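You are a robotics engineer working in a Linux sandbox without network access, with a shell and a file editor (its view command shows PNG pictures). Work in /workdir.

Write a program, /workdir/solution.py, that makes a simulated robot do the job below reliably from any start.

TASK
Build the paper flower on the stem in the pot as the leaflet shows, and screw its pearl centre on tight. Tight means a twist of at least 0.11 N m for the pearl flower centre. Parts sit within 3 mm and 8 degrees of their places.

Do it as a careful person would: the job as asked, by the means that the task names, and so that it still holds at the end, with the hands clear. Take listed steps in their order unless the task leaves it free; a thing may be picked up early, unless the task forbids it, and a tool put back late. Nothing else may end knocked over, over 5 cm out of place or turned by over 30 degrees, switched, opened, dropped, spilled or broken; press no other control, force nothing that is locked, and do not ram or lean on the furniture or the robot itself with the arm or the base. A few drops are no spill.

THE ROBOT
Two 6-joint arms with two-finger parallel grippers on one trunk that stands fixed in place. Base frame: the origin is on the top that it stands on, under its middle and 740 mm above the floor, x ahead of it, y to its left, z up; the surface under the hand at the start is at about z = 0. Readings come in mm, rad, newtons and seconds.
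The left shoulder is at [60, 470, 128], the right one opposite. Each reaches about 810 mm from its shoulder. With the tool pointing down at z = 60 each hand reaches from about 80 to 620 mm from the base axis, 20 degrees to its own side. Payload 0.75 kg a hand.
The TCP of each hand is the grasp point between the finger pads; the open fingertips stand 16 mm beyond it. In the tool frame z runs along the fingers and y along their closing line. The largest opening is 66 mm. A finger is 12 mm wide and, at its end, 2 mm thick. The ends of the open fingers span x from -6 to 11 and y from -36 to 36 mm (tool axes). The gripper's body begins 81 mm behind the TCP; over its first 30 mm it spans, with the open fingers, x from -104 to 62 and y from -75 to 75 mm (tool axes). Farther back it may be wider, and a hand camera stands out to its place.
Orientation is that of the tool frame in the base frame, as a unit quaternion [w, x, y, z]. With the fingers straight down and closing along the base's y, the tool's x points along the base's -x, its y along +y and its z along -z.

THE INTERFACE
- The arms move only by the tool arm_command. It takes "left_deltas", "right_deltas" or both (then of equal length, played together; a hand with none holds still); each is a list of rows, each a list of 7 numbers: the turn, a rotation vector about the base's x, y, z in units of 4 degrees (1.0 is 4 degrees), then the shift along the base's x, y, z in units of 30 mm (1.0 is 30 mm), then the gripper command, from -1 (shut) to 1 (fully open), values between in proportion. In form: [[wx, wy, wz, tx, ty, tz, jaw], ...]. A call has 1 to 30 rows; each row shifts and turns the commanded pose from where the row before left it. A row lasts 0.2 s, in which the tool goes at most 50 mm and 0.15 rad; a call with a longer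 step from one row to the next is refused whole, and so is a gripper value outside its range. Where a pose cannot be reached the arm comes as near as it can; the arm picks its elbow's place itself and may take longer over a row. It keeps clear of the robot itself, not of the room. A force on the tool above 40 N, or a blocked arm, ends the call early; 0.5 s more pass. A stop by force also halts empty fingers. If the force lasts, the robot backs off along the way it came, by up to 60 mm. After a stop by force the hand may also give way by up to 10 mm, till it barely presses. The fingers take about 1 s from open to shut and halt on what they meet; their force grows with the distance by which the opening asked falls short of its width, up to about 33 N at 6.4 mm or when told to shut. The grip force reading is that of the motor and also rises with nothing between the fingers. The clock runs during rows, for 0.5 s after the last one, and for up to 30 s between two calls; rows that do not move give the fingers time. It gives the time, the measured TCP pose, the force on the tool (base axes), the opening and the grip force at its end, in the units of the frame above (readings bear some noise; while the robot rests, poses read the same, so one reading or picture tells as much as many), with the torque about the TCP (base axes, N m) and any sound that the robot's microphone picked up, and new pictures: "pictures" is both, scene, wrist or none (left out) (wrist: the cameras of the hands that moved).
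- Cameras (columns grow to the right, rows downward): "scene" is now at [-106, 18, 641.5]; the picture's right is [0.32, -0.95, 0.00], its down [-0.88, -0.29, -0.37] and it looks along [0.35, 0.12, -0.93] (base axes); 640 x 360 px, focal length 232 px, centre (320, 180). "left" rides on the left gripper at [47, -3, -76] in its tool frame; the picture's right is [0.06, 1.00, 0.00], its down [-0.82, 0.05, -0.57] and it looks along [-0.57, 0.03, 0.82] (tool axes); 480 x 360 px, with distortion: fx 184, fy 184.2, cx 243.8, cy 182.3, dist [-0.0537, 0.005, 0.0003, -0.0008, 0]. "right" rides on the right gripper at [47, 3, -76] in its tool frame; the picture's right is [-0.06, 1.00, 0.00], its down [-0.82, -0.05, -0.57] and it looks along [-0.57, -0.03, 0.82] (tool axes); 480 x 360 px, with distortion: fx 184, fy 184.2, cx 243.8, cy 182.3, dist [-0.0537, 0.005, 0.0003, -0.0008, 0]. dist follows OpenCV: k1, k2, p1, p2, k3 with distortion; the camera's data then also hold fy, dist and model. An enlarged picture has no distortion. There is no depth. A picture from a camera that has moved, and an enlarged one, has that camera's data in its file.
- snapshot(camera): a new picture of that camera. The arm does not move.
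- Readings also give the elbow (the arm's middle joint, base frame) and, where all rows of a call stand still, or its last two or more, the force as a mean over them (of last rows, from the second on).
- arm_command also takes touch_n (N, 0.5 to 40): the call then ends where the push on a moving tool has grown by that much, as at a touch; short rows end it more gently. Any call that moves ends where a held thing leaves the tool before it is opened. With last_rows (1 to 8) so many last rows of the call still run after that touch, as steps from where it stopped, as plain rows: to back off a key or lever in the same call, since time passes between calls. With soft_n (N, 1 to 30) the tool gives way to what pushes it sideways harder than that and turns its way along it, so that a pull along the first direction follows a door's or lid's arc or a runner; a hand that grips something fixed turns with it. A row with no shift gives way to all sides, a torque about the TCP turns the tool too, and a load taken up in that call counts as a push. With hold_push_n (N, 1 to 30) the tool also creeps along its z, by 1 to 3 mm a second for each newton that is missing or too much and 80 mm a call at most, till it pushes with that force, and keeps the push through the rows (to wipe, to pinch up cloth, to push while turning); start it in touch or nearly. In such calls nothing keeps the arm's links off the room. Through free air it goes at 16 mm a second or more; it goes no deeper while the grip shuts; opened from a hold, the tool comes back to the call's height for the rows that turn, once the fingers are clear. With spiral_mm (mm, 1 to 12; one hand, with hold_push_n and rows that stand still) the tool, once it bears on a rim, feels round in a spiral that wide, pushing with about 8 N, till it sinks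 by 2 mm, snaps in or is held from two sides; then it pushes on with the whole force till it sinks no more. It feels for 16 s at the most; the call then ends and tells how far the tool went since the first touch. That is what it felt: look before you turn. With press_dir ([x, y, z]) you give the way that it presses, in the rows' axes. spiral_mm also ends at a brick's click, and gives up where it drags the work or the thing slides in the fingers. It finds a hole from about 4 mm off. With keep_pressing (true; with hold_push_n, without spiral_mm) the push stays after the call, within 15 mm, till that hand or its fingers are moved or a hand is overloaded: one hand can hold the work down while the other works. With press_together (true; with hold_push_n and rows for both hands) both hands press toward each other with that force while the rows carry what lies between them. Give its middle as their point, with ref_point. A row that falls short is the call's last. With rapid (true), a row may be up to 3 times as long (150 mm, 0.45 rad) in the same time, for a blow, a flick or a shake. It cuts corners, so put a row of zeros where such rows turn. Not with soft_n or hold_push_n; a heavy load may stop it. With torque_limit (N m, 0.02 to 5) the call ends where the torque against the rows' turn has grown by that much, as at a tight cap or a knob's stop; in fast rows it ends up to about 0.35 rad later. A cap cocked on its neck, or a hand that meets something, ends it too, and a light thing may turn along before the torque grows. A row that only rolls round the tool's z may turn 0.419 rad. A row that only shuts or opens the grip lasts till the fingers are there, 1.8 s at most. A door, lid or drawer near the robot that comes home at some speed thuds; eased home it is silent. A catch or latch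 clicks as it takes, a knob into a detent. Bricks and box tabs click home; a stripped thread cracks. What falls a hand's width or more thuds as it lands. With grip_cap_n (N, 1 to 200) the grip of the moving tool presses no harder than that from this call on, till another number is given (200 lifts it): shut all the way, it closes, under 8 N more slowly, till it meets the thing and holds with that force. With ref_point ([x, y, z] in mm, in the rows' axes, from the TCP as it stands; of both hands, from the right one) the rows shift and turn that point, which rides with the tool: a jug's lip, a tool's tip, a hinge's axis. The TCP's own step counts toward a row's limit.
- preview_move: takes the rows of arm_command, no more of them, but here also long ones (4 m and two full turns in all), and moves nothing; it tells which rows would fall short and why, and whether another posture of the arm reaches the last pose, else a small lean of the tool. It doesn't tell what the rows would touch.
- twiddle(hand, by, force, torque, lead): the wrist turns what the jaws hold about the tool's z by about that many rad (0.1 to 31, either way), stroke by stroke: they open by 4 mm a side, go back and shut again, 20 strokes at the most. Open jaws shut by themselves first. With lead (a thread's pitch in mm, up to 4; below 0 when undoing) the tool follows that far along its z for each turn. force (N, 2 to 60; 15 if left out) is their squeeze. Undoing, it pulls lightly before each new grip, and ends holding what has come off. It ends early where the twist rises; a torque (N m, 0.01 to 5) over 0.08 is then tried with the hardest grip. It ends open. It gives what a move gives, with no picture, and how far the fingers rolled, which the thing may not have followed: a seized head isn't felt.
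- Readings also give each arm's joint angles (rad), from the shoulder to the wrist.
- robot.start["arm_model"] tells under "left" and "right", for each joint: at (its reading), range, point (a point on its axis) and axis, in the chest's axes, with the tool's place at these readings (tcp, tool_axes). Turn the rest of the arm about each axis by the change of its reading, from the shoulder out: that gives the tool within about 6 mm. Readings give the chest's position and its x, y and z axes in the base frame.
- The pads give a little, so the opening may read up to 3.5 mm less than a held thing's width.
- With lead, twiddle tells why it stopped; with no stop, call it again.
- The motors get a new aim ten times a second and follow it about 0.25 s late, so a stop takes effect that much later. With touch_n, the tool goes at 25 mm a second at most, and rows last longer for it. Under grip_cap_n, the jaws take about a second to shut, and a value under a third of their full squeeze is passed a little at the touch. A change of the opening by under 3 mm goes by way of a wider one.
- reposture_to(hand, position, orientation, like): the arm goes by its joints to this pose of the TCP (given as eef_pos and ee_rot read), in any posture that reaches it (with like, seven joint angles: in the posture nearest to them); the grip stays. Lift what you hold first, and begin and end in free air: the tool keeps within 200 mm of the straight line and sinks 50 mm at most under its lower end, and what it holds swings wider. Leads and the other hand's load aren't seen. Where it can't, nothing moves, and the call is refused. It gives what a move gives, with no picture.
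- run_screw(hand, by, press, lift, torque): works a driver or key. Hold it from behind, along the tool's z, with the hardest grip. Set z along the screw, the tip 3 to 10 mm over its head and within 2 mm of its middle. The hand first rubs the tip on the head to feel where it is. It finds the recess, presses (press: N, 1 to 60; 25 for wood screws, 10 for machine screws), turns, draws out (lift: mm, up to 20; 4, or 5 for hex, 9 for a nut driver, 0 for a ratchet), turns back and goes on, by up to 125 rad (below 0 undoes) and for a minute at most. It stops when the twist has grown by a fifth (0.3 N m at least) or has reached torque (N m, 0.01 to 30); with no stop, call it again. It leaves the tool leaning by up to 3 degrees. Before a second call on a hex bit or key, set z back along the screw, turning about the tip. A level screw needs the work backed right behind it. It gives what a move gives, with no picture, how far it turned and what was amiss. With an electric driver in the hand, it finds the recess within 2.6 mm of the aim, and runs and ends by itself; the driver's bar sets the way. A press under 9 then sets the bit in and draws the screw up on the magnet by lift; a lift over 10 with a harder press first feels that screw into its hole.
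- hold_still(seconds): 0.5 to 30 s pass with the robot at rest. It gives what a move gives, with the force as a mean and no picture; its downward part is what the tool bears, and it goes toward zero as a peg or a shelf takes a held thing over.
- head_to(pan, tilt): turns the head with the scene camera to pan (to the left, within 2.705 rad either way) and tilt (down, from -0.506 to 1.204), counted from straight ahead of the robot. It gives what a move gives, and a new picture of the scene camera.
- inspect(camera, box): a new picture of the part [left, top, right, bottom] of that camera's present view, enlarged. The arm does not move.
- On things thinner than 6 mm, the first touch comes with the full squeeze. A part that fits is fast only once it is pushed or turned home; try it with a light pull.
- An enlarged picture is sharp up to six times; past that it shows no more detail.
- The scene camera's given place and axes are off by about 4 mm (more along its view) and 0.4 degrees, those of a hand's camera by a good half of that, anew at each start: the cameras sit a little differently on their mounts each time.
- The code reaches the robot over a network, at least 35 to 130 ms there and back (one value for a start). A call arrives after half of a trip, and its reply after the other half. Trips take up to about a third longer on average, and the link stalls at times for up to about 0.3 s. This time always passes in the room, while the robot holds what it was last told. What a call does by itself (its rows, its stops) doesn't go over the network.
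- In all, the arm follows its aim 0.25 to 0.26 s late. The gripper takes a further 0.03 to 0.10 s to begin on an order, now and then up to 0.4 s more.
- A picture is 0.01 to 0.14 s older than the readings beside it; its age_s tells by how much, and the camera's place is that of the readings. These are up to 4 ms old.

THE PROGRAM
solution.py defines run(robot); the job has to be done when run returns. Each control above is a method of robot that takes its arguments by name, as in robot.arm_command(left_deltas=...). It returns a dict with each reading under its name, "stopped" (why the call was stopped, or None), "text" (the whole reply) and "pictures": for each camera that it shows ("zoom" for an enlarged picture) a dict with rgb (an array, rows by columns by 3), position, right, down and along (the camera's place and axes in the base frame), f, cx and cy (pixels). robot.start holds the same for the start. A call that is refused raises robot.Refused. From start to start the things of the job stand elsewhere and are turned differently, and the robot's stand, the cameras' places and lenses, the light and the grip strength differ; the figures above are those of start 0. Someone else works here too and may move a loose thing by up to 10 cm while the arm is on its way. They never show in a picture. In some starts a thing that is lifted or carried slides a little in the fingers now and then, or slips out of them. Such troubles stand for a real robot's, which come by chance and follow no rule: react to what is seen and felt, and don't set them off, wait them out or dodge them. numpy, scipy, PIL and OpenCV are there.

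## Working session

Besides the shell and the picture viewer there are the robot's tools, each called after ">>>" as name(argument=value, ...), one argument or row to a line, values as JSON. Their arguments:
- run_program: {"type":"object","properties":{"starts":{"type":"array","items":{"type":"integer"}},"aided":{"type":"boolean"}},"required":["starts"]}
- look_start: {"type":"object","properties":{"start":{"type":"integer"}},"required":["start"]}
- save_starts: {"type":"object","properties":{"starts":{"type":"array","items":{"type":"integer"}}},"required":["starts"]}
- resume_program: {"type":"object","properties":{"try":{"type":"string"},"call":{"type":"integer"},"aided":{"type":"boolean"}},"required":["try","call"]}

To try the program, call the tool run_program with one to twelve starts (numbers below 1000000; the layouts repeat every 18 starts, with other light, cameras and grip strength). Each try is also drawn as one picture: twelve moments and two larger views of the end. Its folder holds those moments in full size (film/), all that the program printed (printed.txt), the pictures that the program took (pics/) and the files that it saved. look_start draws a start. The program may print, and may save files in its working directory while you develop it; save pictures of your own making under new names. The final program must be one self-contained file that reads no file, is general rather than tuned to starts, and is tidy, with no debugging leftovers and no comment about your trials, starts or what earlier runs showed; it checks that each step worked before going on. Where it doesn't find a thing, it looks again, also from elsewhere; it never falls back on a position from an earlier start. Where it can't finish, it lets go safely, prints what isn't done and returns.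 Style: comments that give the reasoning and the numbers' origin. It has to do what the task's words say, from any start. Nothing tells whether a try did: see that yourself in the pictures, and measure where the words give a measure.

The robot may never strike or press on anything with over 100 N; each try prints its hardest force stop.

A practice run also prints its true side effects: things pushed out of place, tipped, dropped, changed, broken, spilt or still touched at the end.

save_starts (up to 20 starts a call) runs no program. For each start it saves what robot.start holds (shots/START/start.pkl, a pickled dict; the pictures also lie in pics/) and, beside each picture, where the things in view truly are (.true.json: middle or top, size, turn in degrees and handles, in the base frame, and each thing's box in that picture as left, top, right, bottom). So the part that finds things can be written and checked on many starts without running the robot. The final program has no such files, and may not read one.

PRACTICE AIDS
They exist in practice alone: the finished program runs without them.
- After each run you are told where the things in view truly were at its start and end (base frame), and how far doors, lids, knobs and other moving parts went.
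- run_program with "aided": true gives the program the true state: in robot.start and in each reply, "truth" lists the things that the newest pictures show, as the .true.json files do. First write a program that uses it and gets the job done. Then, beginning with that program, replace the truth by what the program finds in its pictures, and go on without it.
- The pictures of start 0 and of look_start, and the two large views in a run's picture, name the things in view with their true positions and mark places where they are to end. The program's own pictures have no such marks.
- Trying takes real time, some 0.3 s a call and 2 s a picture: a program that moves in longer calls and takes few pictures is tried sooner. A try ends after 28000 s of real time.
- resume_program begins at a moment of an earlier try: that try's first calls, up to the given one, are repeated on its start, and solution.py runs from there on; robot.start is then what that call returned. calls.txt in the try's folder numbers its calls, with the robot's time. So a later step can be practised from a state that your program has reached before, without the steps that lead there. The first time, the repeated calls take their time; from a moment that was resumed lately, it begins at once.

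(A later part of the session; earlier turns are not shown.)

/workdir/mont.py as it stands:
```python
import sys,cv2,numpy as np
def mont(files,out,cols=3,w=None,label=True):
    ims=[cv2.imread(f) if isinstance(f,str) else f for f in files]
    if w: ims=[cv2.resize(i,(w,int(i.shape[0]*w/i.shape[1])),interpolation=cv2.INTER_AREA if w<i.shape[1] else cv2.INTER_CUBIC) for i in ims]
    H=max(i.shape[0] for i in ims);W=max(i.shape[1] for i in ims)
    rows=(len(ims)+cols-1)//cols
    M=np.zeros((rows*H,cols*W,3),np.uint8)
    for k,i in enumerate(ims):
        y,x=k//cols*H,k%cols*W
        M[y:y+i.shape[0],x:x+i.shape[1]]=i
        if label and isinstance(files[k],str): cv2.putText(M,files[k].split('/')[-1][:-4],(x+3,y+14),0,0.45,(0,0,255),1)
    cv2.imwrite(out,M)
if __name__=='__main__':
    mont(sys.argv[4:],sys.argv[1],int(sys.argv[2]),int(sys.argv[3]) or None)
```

>>> run_program(
  starts=[81,82,83,84,85,86,87,88,89,90],
  aided=false,
)

```text
start 81: the program ran to its end; ended at 1053 s after 776 calls; force stops 0; side effects: none; picture: runs/068_start81/film.png
truly, at the start (base frame, mm): weighted flower pot middle [390.0, 7.0, 99.0], turned -117.0 degrees; green paper leaf pair middle [428.0, -235.0, 18.0], turned 98.0 degrees; green stem sleeve middle [129.0, 203.0, 23.0], turned -1.0 degrees; teal paper calyx middle [303.0, -372.0, 11.0], turned 129.0 degrees; large purple petal ring middle [403.0, 330.0, 21.0], turned 90.0 degrees; pink petal ring middle [154.0, 18.0, 12.0], turned 121.0 degrees; small white petal ring middle [108.0, -168.0, 7.0], turned 76.0 degrees; yellow stamen ring middle [477.0, 186.0, 12.0], turned -156.0 degrees; pearl flower centre middle [189.0, -294.0, 16.0], turned -165.0 degrees; petal board middle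 [343.0, 265.0, 3.0], turned -90.0 degrees; leaf board middle [343.0, -235.0, 3.0], turned -90.0 degrees; flower leaflet middle [624.0, 0.0, 133.0], turned -89.0 degrees; orange t-shirt middle [297.0, 537.0, 40.0], its own corners (two of the hem, then the upper outer ends) [[378.0, 557.0, 11.0], [298.0, 570.0, 6.0], [224.0, 604.0, 6.0], [329.0, 459.0, 11.0]], the middle of its top edge [217.0, 499.0, 16.0], 19% lying open; t-shirt tray middle [383.0, 543.0, 23.0], turned -90.0 degrees
truly, at the end (base frame, mm): weighted flower pot middle [387.0, 9.0, 99.0], turned -125.0 degrees; green paper leaf pair middle [387.0, 8.0, 82.0], turned -114.0 degrees; green stem sleeve middle [387.0, 9.0, 104.0], turned 170.0 degrees; teal paper calyx middle [387.0, 4.0, 133.0], turned -92.0 degrees; large purple petal ring middle [387.0, 9.0, 154.0], turned 156.0 degrees; pink petal ring middle [386.0, 8.0, 162.0], turned -115.0 degrees; small white petal ring middle [384.0, 8.0, 170.0], turned -150.0 degrees; yellow stamen ring middle [387.0, 9.0, 181.0], turned -127.0 degrees; pearl flower centre middle [387.0, 9.0, 199.0], turned 46.0 degrees; orange t-shirt middle [297.0, 537.0, 40.0], its own corners (two of the hem, then the upper outer ends) [[378.0, 557.0, 11.0], [298.0, 570.0, 6.0], [224.0, 604.0, 6.0], [329.0, 459.0, 11.0]], the middle of its top edge [217.0, 499.0, 16.0], 19% lying open; t-shirt tray middle [383.0, 543.0, 23.0], turned -90.0 degrees; blue t-shirt middle [467.0, 549.0, 34.0], its own corners (two of the hem, then the upper outer ends) [[514.0, 572.0, 6.0], [501.0, 512.0, 5.0], [479.0, 470.0, 5.0], [436.0, 579.0, 5.0]], the middle of its top edge [480.0, 493.0, 33.0], 19% lying open; petal board middle [343.0, 265.0, 3.0], turned -90.0 degrees; leaf board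 middle [343.0, -235.0, 3.0], turned -90.0 degrees
The wrist felt a twist of at least 0.16 N m on the pearl, and the pot turned along by 1 degrees.
Done: all eight parts are on the stem, and the pearl is tight.

start 82: the program ran to its end; ended at 1067 s after 815 calls; force stops 0; side effects: none; picture: runs/068_start82/film.png
truly, at the start (base frame, mm): weighted flower pot middle [284.0, -74.0, 99.0], turned -90.0 degrees; green paper leaf pair middle [470.0, -262.0, 18.0], turned -92.0 degrees; green stem sleeve middle [255.0, 116.0, 29.0], turned -98.0 degrees; teal paper calyx middle [108.0, -185.0, 6.0], turned 53.0 degrees; large purple petal ring middle [422.0, 120.0, 21.0], turned -102.0 degrees; pink petal ring middle [245.0, 258.0, 18.0], turned -39.0 degrees; small white petal ring middle [277.0, -242.0, 13.0], turned 65.0 degrees; yellow stamen ring middle [108.0, -73.0, 6.0], turned -116.0 degrees; pearl flower centre middle [408.0, -107.0, 12.0], turned -122.0 degrees; petal board middle [343.0, 165.0, 3.0], turned -90.0 degrees; leaf board middle [330.0, -352.0, 3.0], turned -92.0 degrees; flower leaflet middle [626.0, -112.0, 133.0], turned -88.0 degrees; orange t-shirt middle [297.0, 437.0, 40.0], its own corners (two of the hem, then the upper outer ends) [[378.0, 456.0, 11.0], [298.0, 470.0, 6.0], [224.0, 504.0, 6.0], [329.0, 359.0, 11.0]], the middle of its top edge [217.0, 399.0, 16.0], 19% lying open; t-shirt tray middle [383.0, 443.0, 23.0], turned -90.0 degrees
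truly, at the end (base frame, mm): weighted flower pot middle [284.0, -72.0, 99.0], turned -90.0 degrees; green paper leaf pair middle [284.0, -72.0, 82.0], turned 153.0 degrees; green stem sleeve middle [284.0, -72.0, 104.0], turned 3.0 degrees; teal paper calyx middle [282.0, -76.0, 133.0], turned -112.0 degrees; large purple petal ring middle [284.0, -71.0, 154.0], turned -60.0 degrees; pink petal ring middle [284.0, -72.0, 162.0], turned 151.0 degrees; small white petal ring middle [283.0, -74.0, 170.0], turned -102.0 degrees; yellow stamen ring middle [284.0, -72.0, 181.0], turned 173.0 degrees; pearl flower centre middle [284.0, -72.0, 199.0], turned 151.0 degrees; orange t-shirt middle [297.0, 437.0, 40.0], its own corners (two of the hem, then the upper outer ends) [[378.0, 456.0, 11.0], [298.0, 470.0, 6.0], [224.0, 504.0, 6.0], [329.0, 359.0, 11.0]], the middle of its top edge [217.0, 399.0, 16.0], 19% lying open; t-shirt tray middle [383.0, 443.0, 23.0], turned -90.0 degrees; leaf board middle [330.0, -352.0, 3.0], turned -92.0 degrees; blue t-shirt middle [467.0, 449.0, 34.0], its own corners (two of the hem, then the upper outer ends) [[514.0, 472.0, 6.0], [501.0, 412.0, 5.0], [480.0, 370.0, 5.0], [436.0, 479.0, 5.0]], the middle of its top edge [480.0, 393.0, 33.0], 19% lying open; petal board middle [343.0, 165.0, 3.0], turned -90.0 degrees
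The wrist felt a twist of at least 0.14 N m on the pearl, and the pot turned along by 0 degrees.
Done: all eight parts are on the stem, and the pearl is tight.

start 83: the program ran to its end; ended at 1092 s after 869 calls; force stops 0; side effects: none; picture: runs/068_start83/film.png
truly, at the start (base frame, mm): weighted flower pot middle [249.0, -2.0, 99.0], turned 177.0 degrees; green paper leaf pair middle [166.0, -134.0, 17.0], turned -17.0 degrees; green stem sleeve middle [334.0, 295.0, 29.0], turned -116.0 degrees; teal paper calyx middle [34.0, -316.0, 6.0], turned -76.0 degrees; large purple petal ring middle [456.0, 331.0, 21.0], turned 126.0 degrees; pink petal ring middle [195.0, 338.0, 18.0], turned -98.0 degrees; small white petal ring middle [432.0, -1.0, 7.0], turned -55.0 degrees; yellow stamen ring middle [308.0, 371.0, 12.0], turned -165.0 degrees; pearl flower centre middle [91.0, -4.0, 12.0], turned 126.0 degrees; petal board middle [314.0, 274.0, 3.0], turned -91.0 degrees; leaf board middle [291.0, -271.0, 3.0], turned -104.0 degrees; flower leaflet middle [613.0, -18.0, 133.0], turned -90.0 degrees; orange t-shirt middle [297.0, 537.0, 40.0], its own corners (two of the hem, then the upper outer ends) [[378.0, 556.0, 11.0], [298.0, 570.0, 6.0], [224.0, 604.0, 6.0], [329.0, 459.0, 11.0]], the middle of its top edge [217.0, 499.0, 16.0], 19% lying open; t-shirt tray middle [383.0, 543.0, 23.0], turned -90.0 degrees; blue t-shirt middle [467.0, 549.0, 34.0], its own corners (two of the hem, then the upper outer ends) [[514.0, 572.0, 6.0], [501.0, 512.0, 5.0], [480.0, 470.0, 5.0], [436.0, 579.0, 5.0]], the middle of its top edge [480.0, 493.0, 33.0], 19% lying open
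truly, at the end (base frame, mm): weighted flower pot middle [248.0, 0.0, 99.0], turned 174.0 degrees; green paper leaf pair middle [248.0, 1.0, 82.0], turned -52.0 degrees; large purple petal ring middle [248.0, 0.0, 154.0], turned 96.0 degrees; pink petal ring middle [248.0, -1.0, 162.0], turned -54.0 degrees; small white petal ring middle [246.0, -2.0, 170.0], turned -126.0 degrees; yellow stamen ring middle [248.0, 0.0, 181.0], turned -7.0 degrees; pearl flower centre middle [248.0, 0.0, 199.0], turned 87.0 degrees; orange t-shirt middle [297.0, 537.0, 40.0], its own corners (two of the hem, then the upper outer ends) [[378.0, 556.0, 11.0], [298.0, 570.0, 6.0], [224.0, 604.0, 6.0], [329.0, 459.0, 11.0]], the middle of its top edge [217.0, 499.0, 16.0], 19% lying open; t-shirt tray middle [383.0, 543.0, 23.0], turned -90.0 degrees; blue t-shirt middle [467.0, 549.0, 34.0], its own corners (two of the hem, then the upper outer ends) [[514.0, 572.0, 6.0], [501.0, 512.0, 5.0], [480.0, 470.0, 5.0], [436.0, 579.0, 5.0]], the middle of its top edge [480.0, 493.0, 33.0], 19% lying open; leaf board middle [291.0, -271.0, 3.0], turned -104.0 degrees; petal board middle [314.0, 274.0, 3.0], turned -91.0 degrees
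Setback: the purple ring has shifted in the fingers.
The wrist felt a twist of at least 0.17 N m on the pearl, and the pot turned along by 0 degrees.
Done: all eight parts are on the stem, and the pearl is tight.

start 84: the program ran to its end; ended at 951 s after 743 calls; force stops 0; side effects: none; picture: runs/068_start84/film.png
truly, at the start (base frame, mm): weighted flower pot middle [266.0, 9.0, 99.0], turned -91.0 degrees; green paper leaf pair middle [416.0, -126.0, 18.0], turned 27.0 degrees; green stem sleeve middle [274.0, 352.0, 29.0], turned -162.0 degrees; teal paper calyx middle [391.0, -366.0, 12.0], turned 32.0 degrees; large purple petal ring middle [366.0, 170.0, 21.0], turned -92.0 degrees; pink petal ring middle [111.0, 240.0, 12.0], turned 166.0 degrees; small white petal ring middle [105.0, -133.0, 7.0], turned 119.0 degrees; yellow stamen ring middle [90.0, 130.0, 6.0], turned -158.0 degrees; pearl flower centre middle [125.0, -364.0, 12.0], turned 15.0 degrees; leaf board middle [350.0, -244.0, 3.0], turned -87.0 degrees; petal board middle [352.0, 260.0, 3.0], turned -92.0 degrees; flower leaflet middle [625.0, -2.0, 133.0], turned -91.0 degrees; orange t-shirt middle [297.0, 537.0, 40.0], its own corners (two of the hem, then the upper outer ends) [[378.0, 556.0, 11.0], [298.0, 570.0, 6.0], [224.0, 604.0, 6.0], [329.0, 459.0, 11.0]], the middle of its top edge [217.0, 499.0, 16.0], 19% lying open
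truly, at the end (base frame, mm): weighted flower pot middle [266.0, 9.0, 99.0], turned -92.0 degrees; green paper leaf pair middle [267.0, 9.0, 82.0], turned 14.0 degrees; green stem sleeve middle [267.0, 9.0, 104.0], turned 40.0 degrees; large purple petal ring middle [265.0, 9.0, 154.0], turned 45.0 degrees; pink petal ring middle [266.0, 9.0, 162.0], turned 75.0 degrees; small white petal ring middle [265.0, 7.0, 170.0], turned -129.0 degrees; yellow stamen ring middle [266.0, 9.0, 181.0], turned -14.0 degrees; pearl flower centre middle [266.0, 9.0, 199.0], turned -114.0 degrees; orange t-shirt middle [297.0, 537.0, 40.0], its own corners (two of the hem, then the upper outer ends) [[378.0, 556.0, 11.0], [298.0, 570.0, 6.0], [224.0, 604.0, 6.0], [329.0, 459.0, 11.0]], the middle of its top edge [217.0, 499.0, 16.0], 19% lying open; t-shirt tray middle [383.0, 543.0, 23.0], turned -90.0 degrees; blue t-shirt middle [467.0, 549.0, 34.0], its own corners (two of the hem, then the upper outer ends) [[514.0, 572.0, 6.0], [501.0, 512.0, 5.0], [480.0, 470.0, 5.0], [436.0, 579.0, 5.0]], the middle of its top edge [480.0, 493.0, 33.0], 19% lying open; petal board middle [352.0, 260.0, 3.0], turned -92.0 degrees; leaf board middle [350.0, -244.0, 3.0], turned -87.0 degrees
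The wrist felt a twist of at least 0.13 N m on the pearl, and the pot turned along by 0 degrees.
Done: all eight parts are on the stem, and the pearl is tight.

start 85: the program ran to its end; ended at 1028 s after 786 calls; force stops 0; side effects: none; picture: runs/068_start85/film.png
truly, at the start (base frame, mm): weighted flower pot middle [240.0, 1.0, 99.0], turned 150.0 degrees; green paper leaf pair middle [420.0, -270.0, 18.0], turned 81.0 degrees; green stem sleeve middle [163.0, 143.0, 10.0], turned -90.0 degrees; teal paper calyx middle [99.0, -205.0, 6.0], turned 174.0 degrees; large purple petal ring middle [367.0, 355.0, 21.0], turned -85.0 degrees; pink petal ring middle [208.0, 284.0, 18.0], turned -111.0 degrees; small white petal ring middle [315.0, -253.0, 13.0], turned -68.0 degrees; yellow stamen ring middle [407.0, 13.0, 6.0], turned 91.0 degrees; pearl flower centre middle [196.0, -366.0, 17.0], turned 93.0 degrees; leaf board middle [343.0, -235.0, 3.0], turned -90.0 degrees; petal board middle [343.0, 265.0, 3.0], turned -90.0 degrees; flower leaflet middle [621.0, 3.0, 133.0], turned -93.0 degrees
truly, at the end (base frame, mm): weighted flower pot middle [201.0, 37.0, 99.0], turned 147.0 degrees; green paper leaf pair middle [201.0, 37.0, 82.0], turned 34.0 degrees; green stem sleeve middle [202.0, 37.0, 104.0], turned 108.0 degrees; teal paper calyx middle [206.0, 38.0, 133.0], turned 21.0 degrees; large purple petal ring middle [202.0, 37.0, 154.0], turned -175.0 degrees; pink petal ring middle [202.0, 36.0, 162.0], turned -27.0 degrees; small white petal ring middle [199.0, 37.0, 170.0], turned 177.0 degrees; yellow stamen ring middle [202.0, 36.0, 181.0], turned -170.0 degrees; pearl flower centre middle [201.0, 37.0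, 199.0], turned 21.0 degrees; orange t-shirt middle [297.0, 537.0, 40.0], its own corners (two of the hem, then the upper outer ends) [[378.0, 557.0, 11.0], [298.0, 570.0, 6.0], [224.0, 604.0, 6.0], [329.0, 459.0, 11.0]], the middle of its top edge [217.0, 499.0, 16.0], 19% lying open; t-shirt tray middle [383.0, 543.0, 23.0], turned -90.0 degrees; blue t-shirt middle [467.0, 549.0, 34.0], its own corners (two of the hem, then the upper outer ends) [[514.0, 572.0, 6.0], [501.0, 512.0, 5.0], [479.0, 470.0, 5.0], [436.0, 579.0, 5.0]], the middle of its top edge [480.0, 493.0, 33.0], 19% lying open; petal board middle [343.0, 265.0, 3.0], turned -90.0 degrees; leaf board middle [343.0, -235.0, 3.0], turned -90.0 degrees
The wrist felt a twist of at least 0.16 N m on the pearl, and the pot turned along by 0 degrees.
Done: all eight parts are on the stem, and the pearl is tight.

start 86: the program ran to its end; ended at 872 s after 689 calls; force stops 0; side effects: none; picture: runs/068_start86/film.png
truly, at the start (base frame, mm): weighted flower pot middle [215.0, -82.0, 99.0], turned -76.0 degrees; green paper leaf pair middle [280.0, -347.0, 18.0], turned 79.0 degrees; green stem sleeve middle [275.0, 79.0, 29.0], turned -22.0 degrees; teal paper calyx middle [55.0, -236.0, 6.0], turned 78.0 degrees; large purple petal ring middle [442.0, 227.0, 21.0], turned 29.0 degrees; pink petal ring middle [199.0, 220.0, 17.0], turned -40.0 degrees; small white petal ring middle [436.0, -78.0, 7.0], turned 153.0 degrees; yellow stamen ring middle [437.0, 82.0, 12.0], turned 27.0 degrees; pearl flower centre middle [406.0, -225.0, 18.0], turned -63.0 degrees; petal board middle [343.0, 165.0, 3.0], turned -90.0 degrees; leaf board middle [346.0, -344.0, 3.0],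 turned -97.0 degrees; flower leaflet middle [621.0, -116.0, 133.0], turned -90.0 degrees; orange t-shirt middle [297.0, 437.0, 40.0], its own corners (two of the hem, then the upper outer ends) [[378.0, 456.0, 11.0], [298.0, 470.0, 6.0], [224.0, 504.0, 6.0], [329.0, 359.0, 11.0]], the middle of its top edge [217.0, 399.0, 16.0], 19% lying open; t-shirt tray middle [383.0, 443.0, 23.0], turned -90.0 degrees; blue t-shirt middle [467.0, 449.0, 34.0], its own corners (two of the hem, then the upper outer ends) [[514.0, 472.0, 6.0], [501.0, 412.0, 5.0], [480.0, 370.0, 5.0], [436.0, 479.0, 5.0]], the middle of its top edge [480.0, 393.0, 33.0], 19% lying open
truly, at the end (base frame, mm): weighted flower pot middle [215.0, -82.0, 99.0], turned -77.0 degrees; green paper leaf pair middle [215.0, -84.0, 82.0], turned -145.0 degrees; green stem sleeve middle [215.0, -83.0, 104.0], turned -69.0 degrees; large purple petal ring middle [216.0, -83.0, 154.0], turned 125.0 degrees; pink petal ring middle [215.0, -82.0, 162.0], turned 94.0 degrees; small white petal ring middle [213.0, -83.0, 170.0], turned 178.0 degrees; yellow stamen ring middle [215.0, -83.0, 181.0], turned -66.0 degrees; pearl flower centre middle [215.0, -82.0, 199.0], turned 22.0 degrees; orange t-shirt middle [297.0, 437.0, 40.0], its own corners (two of the hem, then the upper outer ends) [[378.0, 456.0, 11.0], [298.0, 470.0, 6.0], [224.0, 504.0, 6.0], [329.0, 359.0, 11.0]], the middle of its top edge [217.0, 399.0, 16.0], 19% lying open; t-shirt tray middle [383.0, 443.0, 23.0], turned -90.0 degrees; leaf board middle [346.0, -344.0, 3.0], turned -97.0 degrees; blue t-shirt middle [467.0, 449.0, 34.0], its own corners (two of the hem, then the upper outer ends) [[514.0, 472.0, 6.0], [501.0, 412.0, 5.0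], [480.0, 370.0, 5.0], [436.0, 479.0, 5.0]], the middle of its top edge [480.0, 393.0, 33.0], 19% lying open; petal board middle [343.0, 165.0, 3.0], turned -90.0 degrees
The wrist felt a twist of at least 0.16 N m on the pearl, and the pot turned along by 0 degrees.
Done: all eight parts are on the stem, and the pearl is tight.

start 87: the program ran to its end; ended at 1173 s after 919 calls; force stops 0; side effects: none; picture: runs/068_start87/film.png
truly, at the start (base frame, mm): weighted flower pot middle [372.0, -96.0, 99.0], turned 143.0 degrees; green paper leaf pair middle [440.0, -377.0, 18.0], turned -91.0 degrees; green stem sleeve middle [492.0, -34.0, 23.0], turned -134.0 degrees; teal paper calyx middle [237.0, -422.0, 12.0], turned -144.0 degrees; large purple petal ring middle [447.0, 206.0, 21.0], turned 28.0 degrees; pink petal ring middle [200.0, 84.0, 18.0], turned -117.0 degrees; small white petal ring middle [193.0, -260.0, 12.0], turned -112.0 degrees; yellow stamen ring middle [203.0, 209.0, 12.0], turned -70.0 degrees; pearl flower centre middle [131.0, -63.0, 12.0], turned -42.0 degrees; petal board middle [335.0, 161.0, 3.0], turned -93.0 degrees; leaf board middle [343.0, -335.0, 3.0], turned -90.0 degrees; flower leaflet middle [625.0, -178.0, 133.0], turned -88.0 degrees; orange t-shirt middle [297.0, 437.0, 40.0], its own corners (two of the hem, then the upper outer ends) [[378.0, 457.0, 11.0], [298.0, 470.0, 6.0], [224.0, 504.0, 6.0], [329.0, 359.0, 11.0]], the middle of its top edge [217.0, 399.0, 16.0], 19% lying open; t-shirt tray middle [383.0, 443.0, 23.0], turned -90.0 degrees; blue t-shirt middle [467.0, 449.0, 34.0], its own corners (two of the hem, then the upper outer ends) [[514.0, 472.0, 6.0], [501.0, 412.0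, 5.0], [479.0, 370.0, 5.0], [436.0, 479.0, 5.0]], the middle of its top edge [480.0, 393.0, 33.0], 19% lying open
truly, at the end (base frame, mm): weighted flower pot middle [373.0, -97.0, 99.0], turned 140.0 degrees; green paper leaf pair middle [373.0, -97.0, 82.0], turned 79.0 degrees; green stem sleeve middle [373.0, -97.0, 104.0], turned 112.0 degrees; teal paper calyx middle [377.0, -98.0, 133.0], turned -8.0 degrees; large purple petal ring middle [373.0, -96.0, 154.0], turned -132.0 degrees; pink petal ring middle [373.0, -97.0, 162.0], turned -102.0 degrees; small white petal ring middle [371.0, -95.0, 170.0], turned 149.0 degrees; yellow stamen ring middle [373.0, -96.0, 181.0], turned -32.0 degrees; pearl flower centre middle [373.0, -97.0, 199.0], turned -26.0 degrees; orange t-shirt middle [297.0, 437.0, 40.0], its own corners (two of the hem, then the upper outer ends) [[378.0, 457.0, 11.0], [298.0, 470.0, 6.0], [224.0, 504.0, 6.0], [329.0, 359.0, 11.0]], the middle of its top edge [217.0, 399.0, 16.0], 19% lying open; t-shirt tray middle [383.0, 443.0, 23.0], turned -90.0 degrees; leaf board middle [343.0, -335.0, 3.0], turned -90.0 degrees; blue t-shirt middle [467.0, 449.0, 34.0], its own corners (two of the hem, then the upper outer ends) [[514.0, 472.0, 6.0], [501.0, 412.0, 5.0], [479.0, 370.0, 5.0], [436.0, 479.0, 5.0]], the middle of its top edge [480.0, 393.0, 33.0], 19% lying open; petal board middle [336.0, 161.0, 3.0], turned -93.0 degrees
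Setback: the stem does not show through the white ring.
The wrist felt a twist of at least 0.19 N m on the pearl, and the pot turned along by 0 degrees.
Done: all eight parts are on the stem, and the pearl is tight.

start 88: the program ran to its end; ended at 1024 s after 857 calls; force stops 0; side effects: none; picture: runs/068_start88/film.png
truly, at the start (base frame, mm): weighted flower pot middle [288.0, 5.0, 99.0], turned -90.0 degrees; green paper leaf pair middle [430.0, -79.0, 12.0], turned -127.0 degrees; green stem sleeve middle [265.0, 102.0, 23.0], turned -156.0 degrees; teal paper calyx middle [324.0, -263.0, 12.0], turned 86.0 degrees; large purple petal ring middle [410.0, 345.0, 21.0], turned 90.0 degrees; pink petal ring middle [126.0, 166.0, 12.0], turned 6.0 degrees; small white petal ring middle [135.0, 8.0, 7.0], turned -55.0 degrees; yellow stamen ring middle [406.0, 58.0, 6.0], turned -132.0 degrees; pearl flower centre middle [247.0, -192.0, 18.0], turned 114.0 degrees; petal board middle [350.0, 280.0, 3.0], turned -90.0 degrees; leaf board middle [341.0, -243.0, 3.0], turned -100.0 degrees; flower leaflet middle [633.0, -32.0, 133.0], turned -89.0 degrees; orange t-shirt middle [297.0, 537.0, 40.0], its own corners (two of the hem, then the upper outer ends) [[378.0, 557.0, 11.0], [298.0, 570.0, 6.0], [224.0, 604.0, 6.0], [329.0, 459.0, 11.0]], the middle of its top edge [217.0, 499.0, 16.0], 19% lying open
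truly, at the end (base frame, mm): weighted flower pot middle [289.0, 3.0, 99.0], turned -93.0 degrees; green paper leaf pair middle [289.0, 3.0, 82.0], turned 109.0 degrees; green stem sleeve middle [288.0, 3.0, 104.0], turned -74.0 degrees; teal paper calyx middle [292.0, 2.0, 133.0], turned -14.0 degrees; large purple petal ring middle [289.0, 3.0, 154.0], turned 139.0 degrees; pink petal ring middle [289.0, 2.0, 162.0], turned -73.0 degrees; small white petal ring middle [286.0, 1.0, 170.0], turned -144.0 degrees; yellow stamen ring middle [289.0, 2.0, 181.0], turned -128.0 degrees; pearl flower centre middle [289.0, 3.0, 199.0], turned 29.0 degrees; orange t-shirt middle [297.0, 537.0, 40.0], its own corners (two of the hem, then the upper outer ends) [[378.0, 557.0, 11.0], [298.0, 570.0, 6.0], [224.0, 604.0, 6.0], [329.0, 459.0, 11.0]], the middle of its top edge [217.0, 499.0, 16.0], 19% lying open; t-shirt tray middle [383.0, 543.0, 23.0], turned -90.0 degrees; blue t-shirt middle [467.0, 549.0, 34.0], its own corners (two of the hem, then the upper outer ends) [[514.0, 572.0, 6.0], [501.0, 512.0, 5.0], [479.0, 470.0, 5.0], [436.0, 579.0, 5.0]], the middle of its top edge [480.0, 493.0, 33.0], 19% lying open; petal board middle [350.0, 280.0, 3.0], turned -90.0 degrees; leaf board middle [340.0, -243.0, 3.0], turned -100.0 degrees
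The wrist felt a twist of at least 0.13 N m on the pearl, and the pot turned along by 0 degrees.
Done: all eight parts are on the stem, and the pearl is tight.

start 89: the program ran to its end; ended at 1112 s after 937 calls; force stops 0; side effects: none; picture: runs/068_start89/film.png
truly, at the start (base frame, mm): weighted flower pot middle [201.0, -75.0, 99.0], turned -177.0 degrees; green paper leaf pair middle [439.0, -121.0, 14.0], turned 124.0 degrees; green stem sleeve middle [222.0, 52.0, 10.0], turned 176.0 degrees; teal paper calyx middle [267.0, -425.0, 10.0], turned -167.0 degrees; large purple petal ring middle [406.0, 283.0, 21.0], turned 87.0 degrees; pink petal ring middle [202.0, 268.0, 18.0], turned 145.0 degrees; small white petal ring middle [413.0, -352.0, 13.0], turned -150.0 degrees; yellow stamen ring middle [479.0, 14.0, 6.0], turned -106.0 degrees; pearl flower centre middle [52.0, -279.0, 12.0], turned -32.0 degrees; leaf board middle [343.0, -285.0, 3.0], turned -90.0 degrees; petal board middle [343.0, 222.0, 3.0], turned -93.0 degrees; flower leaflet middle [633.0, -53.0, 133.0], turned -89.0 degrees
truly, at the end (base frame, mm): weighted flower pot middle [198.0, -68.0, 99.0], turned 172.0 degrees; green paper leaf pair middle [198.0, -67.0, 82.0], turned 166.0 degrees; large purple petal ring middle [198.0, -67.0, 154.0], turned -105.0 degrees; pink petal ring middle [199.0, -68.0, 162.0], turned -16.0 degrees; small white petal ring middle [200.0, -68.0, 170.0], turned -16.0 degrees; yellow stamen ring middle [198.0, -68.0, 181.0], turned 73.0 degrees; pearl flower centre middle [198.0, -68.0, 199.0], turned 28.0 degrees; orange t-shirt middle [297.0, 487.0, 40.0], its own corners (two of the hem, then the upper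 outer ends) [[378.0, 506.0, 11.0], [298.0, 520.0, 6.0], [224.0, 554.0, 6.0], [329.0, 409.0, 11.0]], the middle of its top edge [217.0, 449.0, 16.0], 19% lying open; t-shirt tray middle [383.0, 493.0, 23.0], turned -90.0 degrees; blue t-shirt middle [467.0, 499.0, 34.0], its own corners (two of the hem, then the upper outer ends) [[514.0, 522.0, 6.0], [501.0, 462.0, 5.0], [480.0, 420.0, 5.0], [436.0, 529.0, 5.0]], the middle of its top edge [480.0, 443.0, 33.0], 19% lying open; leaf board middle [343.0, -285.0, 3.0], turned -90.0 degrees; petal board middle [343.0, 222.0, 3.0], turned -93.0 degrees
Setback: the stamen ring is not in the fingers.
The wrist felt a twist of at least 0.16 N m on the pearl, and the pot turned along by 0 degrees.
Done: all eight parts are on the stem, and the pearl is tight.

start 90: the program ran to its end; ended at 986 s after 739 calls; force stops 0; side effects: none; picture: runs/068_start90/film.png
truly, at the start (base frame, mm): weighted flower pot middle [301.0, 4.0, 99.0], turned -91.0 degrees; green paper leaf pair middle [423.0, -37.0, 12.0], turned -96.0 degrees; green stem sleeve middle [347.0, -91.0, 23.0], turned -67.0 degrees; teal paper calyx middle [107.0, -113.0, 6.0], turned -108.0 degrees; large purple petal ring middle [385.0, 299.0, 21.0], turned 179.0 degrees; pink petal ring middle [196.0, 159.0, 16.0], turned 52.0 degrees; small white petal ring middle [336.0, -306.0, 13.0], turned 100.0 degrees; yellow stamen ring middle [210.0, 320.0, 12.0], turned 143.0 degrees; pearl flower centre middle [115.0, -244.0, 12.0], turned 176.0 degrees; leaf board middle [352.0, -262.0, 3.0], turned -89.0 degrees; petal board middle [346.0, 263.0, 3.0], turned -88.0 degrees; flower leaflet middle [617.0, -6.0, 133.0], turned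 -91.0 degrees
truly, at the end (base frame, mm): weighted flower pot middle [298.0, 5.0, 99.0], turned -96.0 degrees; green paper leaf pair middle [298.0, 4.0, 82.0], turned 165.0 degrees; green stem sleeve middle [299.0, 4.0, 104.0], turned 160.0 degrees; teal paper calyx middle [294.0, 4.0, 133.0], turned -170.0 degrees; large purple petal ring middle [298.0, 5.0, 154.0], turned 14.0 degrees; pink petal ring middle [298.0, 5.0, 162.0], turned 104.0 degrees; small white petal ring middle [300.0, 7.0, 170.0], turned 56.0 degrees; yellow stamen ring middle [299.0, 5.0, 181.0], turned 94.0 degrees; pearl flower centre middle [298.0, 5.0, 199.0], turned 85.0 degrees; orange t-shirt middle [297.0, 537.0, 40.0], its own corners (two of the hem, then the upper outer ends) [[378.0, 556.0, 11.0], [298.0, 570.0, 6.0], [224.0, 604.0, 6.0], [329.0, 459.0, 11.0]], the middle of its top edge [217.0, 499.0, 16.0], 19% lying open; t-shirt tray middle [383.0, 543.0, 23.0], turned -90.0 degrees; blue t-shirt middle [467.0, 549.0, 34.0], its own corners (two of the hem, then the upper outer ends) [[514.0, 572.0, 6.0], [501.0, 512.0, 5.0], [480.0, 470.0, 5.0], [436.0, 579.0, 5.0]], the middle of its top edge [480.0, 493.0, 33.0], 19% lying open; petal board middle [346.0, 263.0, 3.0], turned -88.0 degrees; leaf board middle [353.0, -262.0, 3.0], turned -89.0 degrees
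Setback: the calyx is not where it was.
The wrist felt a twist of at least 0.13 N m on the pearl, and the pot turned along by 1 degrees.
Done: all eight parts are on the stem, and the pearl is tight.
```

```bash
cd /workdir && cat > a_.py <<'E'
D={81:(-114,-92,156,-115,-150),82:(153,-112,-60,151,-102),83:(-52,None,96,-54,-126),84:(14,None,45,75,-129),85:(34,21,-175,-27,177),86:(-145,None,125,94,178),87:(79,-8,-132,-102,149),88:(109,-14,139,-73,-144),89:(166,None,-105,-16,-16),90:(165,-170,14,104,56)}
for s,(l,*r) in D.items():
    print(s,[None if v is None else round((v-l-t+p/2)%p-p/2) for v,t,p in zip(r,(23,30,0,0),(36,60,60,36))])
E
./py a_.py; ./py mont.py m_end.png 4 400 $(for d in runs/068_start*; do ls $d/film/11_*; done); ls runs/068_start85 runs/068_start85/film; head -c 600 runs/068_start85/calls.txt
```

```text
81 [-1, 0, -1, 0]
82 [0, -3, -2, -3]
83 [None, -2, -2, -2]
84 [None, 1, 1, 1]
85 [0, 1, -1, -1]
86 [None, 0, -1, -1]
87 [-2, -1, -1, -2]
88 [-2, 0, -2, -1]
89 [None, -1, -2, -2]
90 [2, -1, -1, -1]
runs/068_start85:
calls.txt
film
film.png
pics
printed.txt
solution.py

runs/068_start85/film:
00_0s.png
01_37s.png
02_76s.png
03_117s.png
04_173s.png
05_242s.png
06_338s.png
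07_471s.png
08_662s.png
09_781s.png
10_915s.png
11_1028s.png
1 3.2 s arm_command
2 6.9 s arm_command
3 8.0 s head_to
4 10.1 s inspect
5 14.2 s arm_command
6 14.2 s inspect
7 14.4 s snapshot
8 17.6 s arm_command
9 17.6 s snapshot
10 21.0 s arm_command
11 21.2 s snapshot
12 24.6 s arm_command
13 24.8 s snapshot
14 32.4 s arm_command
15 35.0 s arm_command
16 35.1 s snapshot
17 37.4 s arm_command
18 37.5 s snapshot
19 43.6 s arm_command
20 43.7 s snapshot
21 47.0 s arm_command
22 47.0 s snapshot
23 49.5 s arm_command
24 49.6 s snapshot
25 54.9 s arm_command
26 58.3 s arm_command
27 58.4 s inspect
28 58.5 s snapshot
29 61.6 s arm_command
30 61.7 s snapshot
3
```

View /workdir/m_end.png

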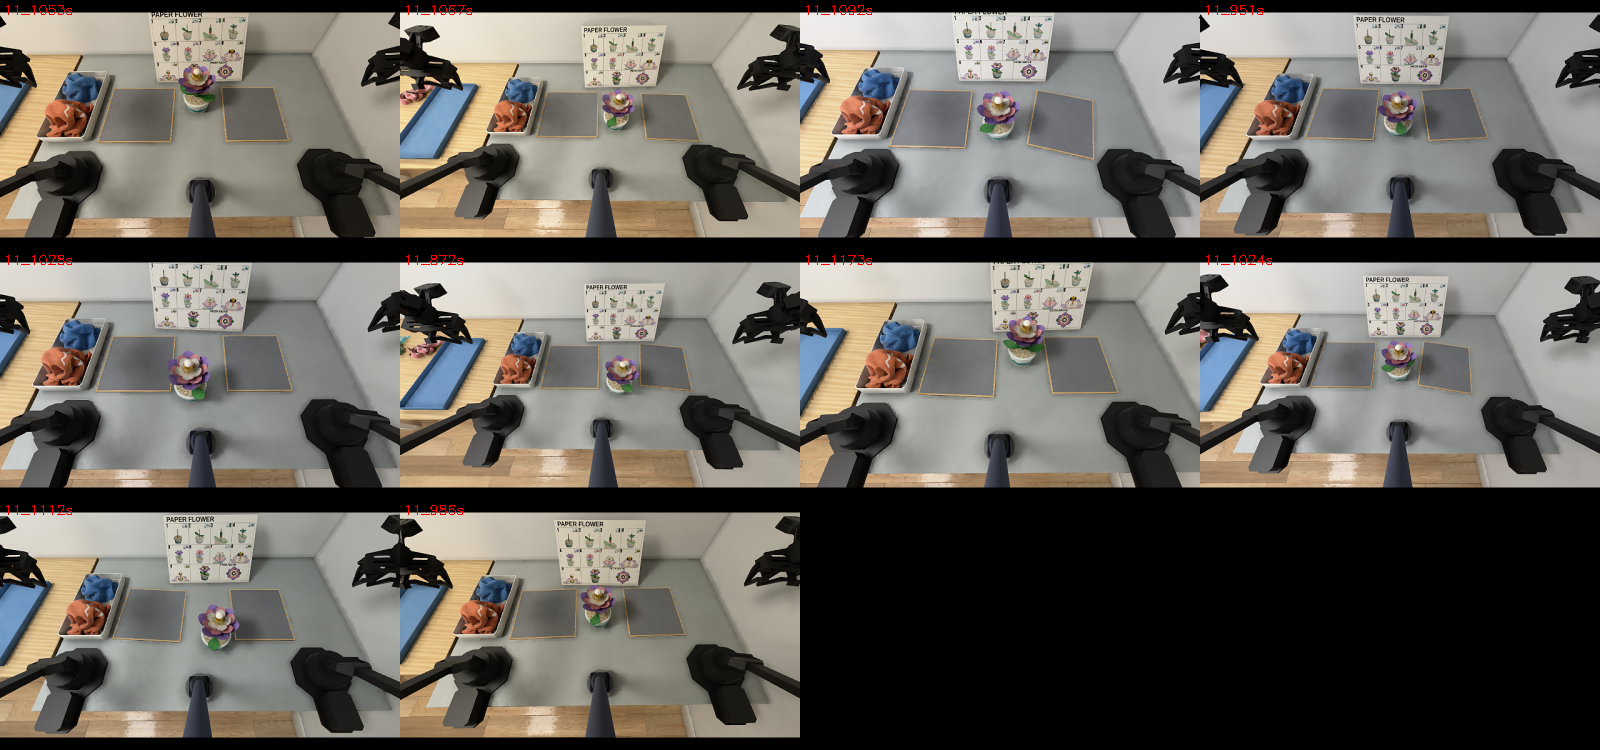

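View /workdir/runs/068_start85/film.png

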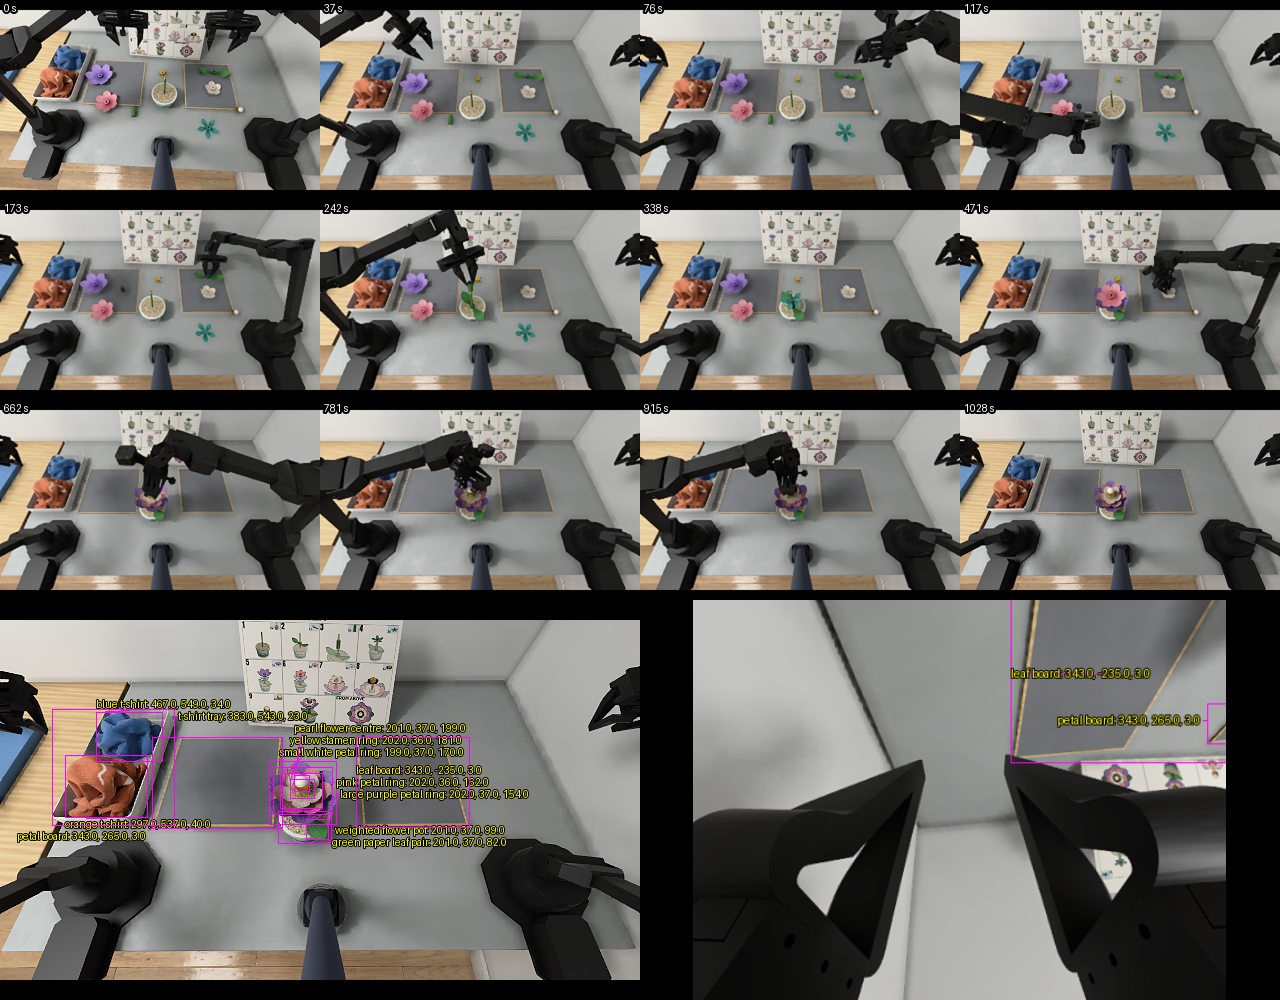

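```bash
cd /workdir && cat runs/068_start89/printed.txt; ls runs/068_start89/pics | grep png | wc -l; ls runs/068_start89/film; awk '$2>520 && $2<760 {printf "%s:%s:%s ", $1,$2,substr($4,1,3)}' runs/068_start89/calls.txt | head -c 3500; echo; ls runs/068_start89/pics | grep png | sed -n '150,260p' | tr '\n' ' '
```

```text
Setback: the stamen ring is not in the fingers.
The wrist felt a twist of at least 0.16 N m on the pearl, and the pot turned along by 0 degrees.
Done: all eight parts are on the stem, and the pearl is tight.
314
00_0s.png
01_39s.png
02_86s.png
03_125s.png
04_176s.png
05_249s.png
06_387s.png
07_537s.png
08_701s.png
09_820s.png
10_958s.png
11_1112s.png
380:520.3:arm 381:520.4:ins 382:521.7:arm 383:521.8:ins 384:523.1:arm 385:524.1:arm 386:525.1:arm 387:526.1:arm 388:527.1:arm 389:528.0:arm 390:529.0:arm 391:530.0:arm 392:531.0:arm 393:532.0:arm 394:533.1:arm 395:534.7:arm 396:535.7:arm 397:536.9:arm 398:539.2:arm 399:544.6:arm 400:544.6:ins 401:544.8:ins 402:544.9:ins 403:545.1:ins 404:545.3:ins 405:545.5:ins 406:553.2:arm 407:554.0:arm 408:554.0:ins 409:555.9:arm 410:556.9:arm 411:556.9:ins 412:563.6:arm 413:567.6:arm 414:568.6:arm 415:569.7:arm 416:570.7:arm 417:571.7:arm 418:572.7:arm 419:574.1:arm 420:575.1:arm 421:576.5:arm 422:581.4:arm 423:586.6:arm 424:586.7:ins 425:587.0:ins 426:587.2:ins 427:587.3:ins 428:587.5:ins 429:587.7:ins 430:587.9:ins 431:588.2:ins 432:595.9:arm 433:596.0:ins 434:597.9:arm 435:598.8:arm 436:598.9:ins 437:600.4:arm 438:601.4:arm 439:602.5:arm 440:603.5:arm 441:604.5:arm 442:605.5:arm 443:606.5:arm 444:607.5:arm 445:608.5:arm 446:609.4:arm 447:610.4:arm 448:611.4:arm 449:612.4:arm 450:613.4:arm 451:614.5:arm 452:619.1:arm 453:626.0:arm 454:627.8:arm 455:628.8:arm 456:628.9:ins 457:631.0:arm 458:632.0:arm 459:632.9:arm 460:633.0:ins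 461:634.3:arm 462:635.3:arm 463:636.3:arm 464:636.4:ins 465:637.6:arm 466:638.6:arm 467:639.6:arm 468:640.6:arm 469:641.6:arm 470:642.6:arm 471:643.5:arm 472:644.5:arm 473:645.5:arm 474:646.5:arm 475:647.5:arm 476:648.7:arm 477:649.7:arm 478:650.9:arm 479:652.7:arm 480:656.5:arm 481:656.6:ins 482:656.8:ins 483:656.9:ins 484:657.1:ins 485:657.3:ins 486:663.2:arm 487:663.3:ins 488:665.3:arm 489:666.3:arm 490:666.4:ins 491:668.6:arm 492:669.6:arm 493:670.8:arm 494:675.0:arm 495:679.0:arm 496:680.0:arm 497:681.0:arm 498:681.1:ins 499:682.2:arm 500:683.1:arm 501:683.2:ins 502:684.6:arm 503:684.7:ins 504:686.2:arm 505:687.2:arm 506:688.7:arm 507:689.7:arm 508:690.7:arm 509:691.7:arm 510:692.6:arm 511:693.6:arm 512:694.6:arm 513:695.6:arm 514:696.6:arm 515:697.6:arm 516:698.6:arm 517:699.5:arm 518:700.5:arm 519:701.5:arm 520:702.5:arm 521:703.5:arm 522:704.5:arm 523:705.5:arm 524:712.0:arm 525:713.8:arm 526:714.9:arm 527:716.0:arm 528:717.5:arm 529:722.5:arm 530:722.5:ins 531:722.7:ins 532:722.8:ins 533:723.0:ins 534:727.5:arm 535:727.5:ins 536:729.1:arm 537:730.1:arm 538:730.2:ins 539:732.4:arm 540:733.4:arm 541:738.8:arm 542:739.8:arm 543:739.8:ins 544:741.0:arm 545:742.0:arm 546:743.2:arm 547:749.8:arm 548:756.4:arm 549:758.6:arm 
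617_zoom.png 621_zoom.png 623_zoom.png 625_zoom.png 627_zoom.png 629_zoom.png 631_zoom.png 633_zoom.png 636_zoom.png 638_zoom.png 640_zoom.png 642_zoom.png 644_zoom.png 646_zoom.png 648_zoom.png 650_zoom.png 652_zoom.png 654_zoom.png 658_zoom.png 662_zoom.png 664_zoom.png 666_zoom.png 668_zoom.png 670_zoom.png 672_zoom.png 674_zoom.png 676_zoom.png 681_zoom.png 688_zoom.png 690_zoom.png 692_zoom.png 694_zoom.png 696_zoom.png 698_zoom.png 700_zoom.png 702_zoom.png 704_zoom.png 706_zoom.png 708_zoom.png 710_zoom.png 712_zoom.png 714_zoom.png 716_zoom.png 718_zoom.png 720_zoom.png 722_zoom.png 724_zoom.png 726_zoom.png 728_zoom.png 730_zoom.png 732_zoom.png 734_zoom.png 736_zoom.png 738_zoom.png 740_zoom.png 742_zoom.png 744_zoom.png 746_zoom.png 748_zoom.png 750_zoom.png 752_zoom.png 754_zoom.png 760_zoom.png 765_zoom.png 767_zoom.png 769_zoom.png 771_zoom.png 773_zoom.png 775_zoom.png 777_zoom.png 779_zoom.png 781_zoom.png 783_zoom.png 785_zoom.png 787_zoom.png 789_zoom.png 791_zoom.png 793_zoom.png 795_zoom.png 797_zoom.png 799_zoom.png 801_zoom.png 803_zoom.png 805_zoom.png 807_zoom.png 809_zoom.png 812_zoom.png 814_zoom.png 816_zoom.png 818_zoom.png 820_zoom.png 822_zoom.png 824_zoom.png 826_zoom.png 828_zoom.png 830_zoom.png 832_zoom.png 837_zoom.png 845_zoom.png 847_zoom.png 849_zoom.png 851_zoom.png 853_zoom.png 855_zoom.png 857_zoom.png 859_zoom.png 861_zoom.png 863_zoom.png 865_zoom.png 867_zoom.png 870_zoom.png 
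```

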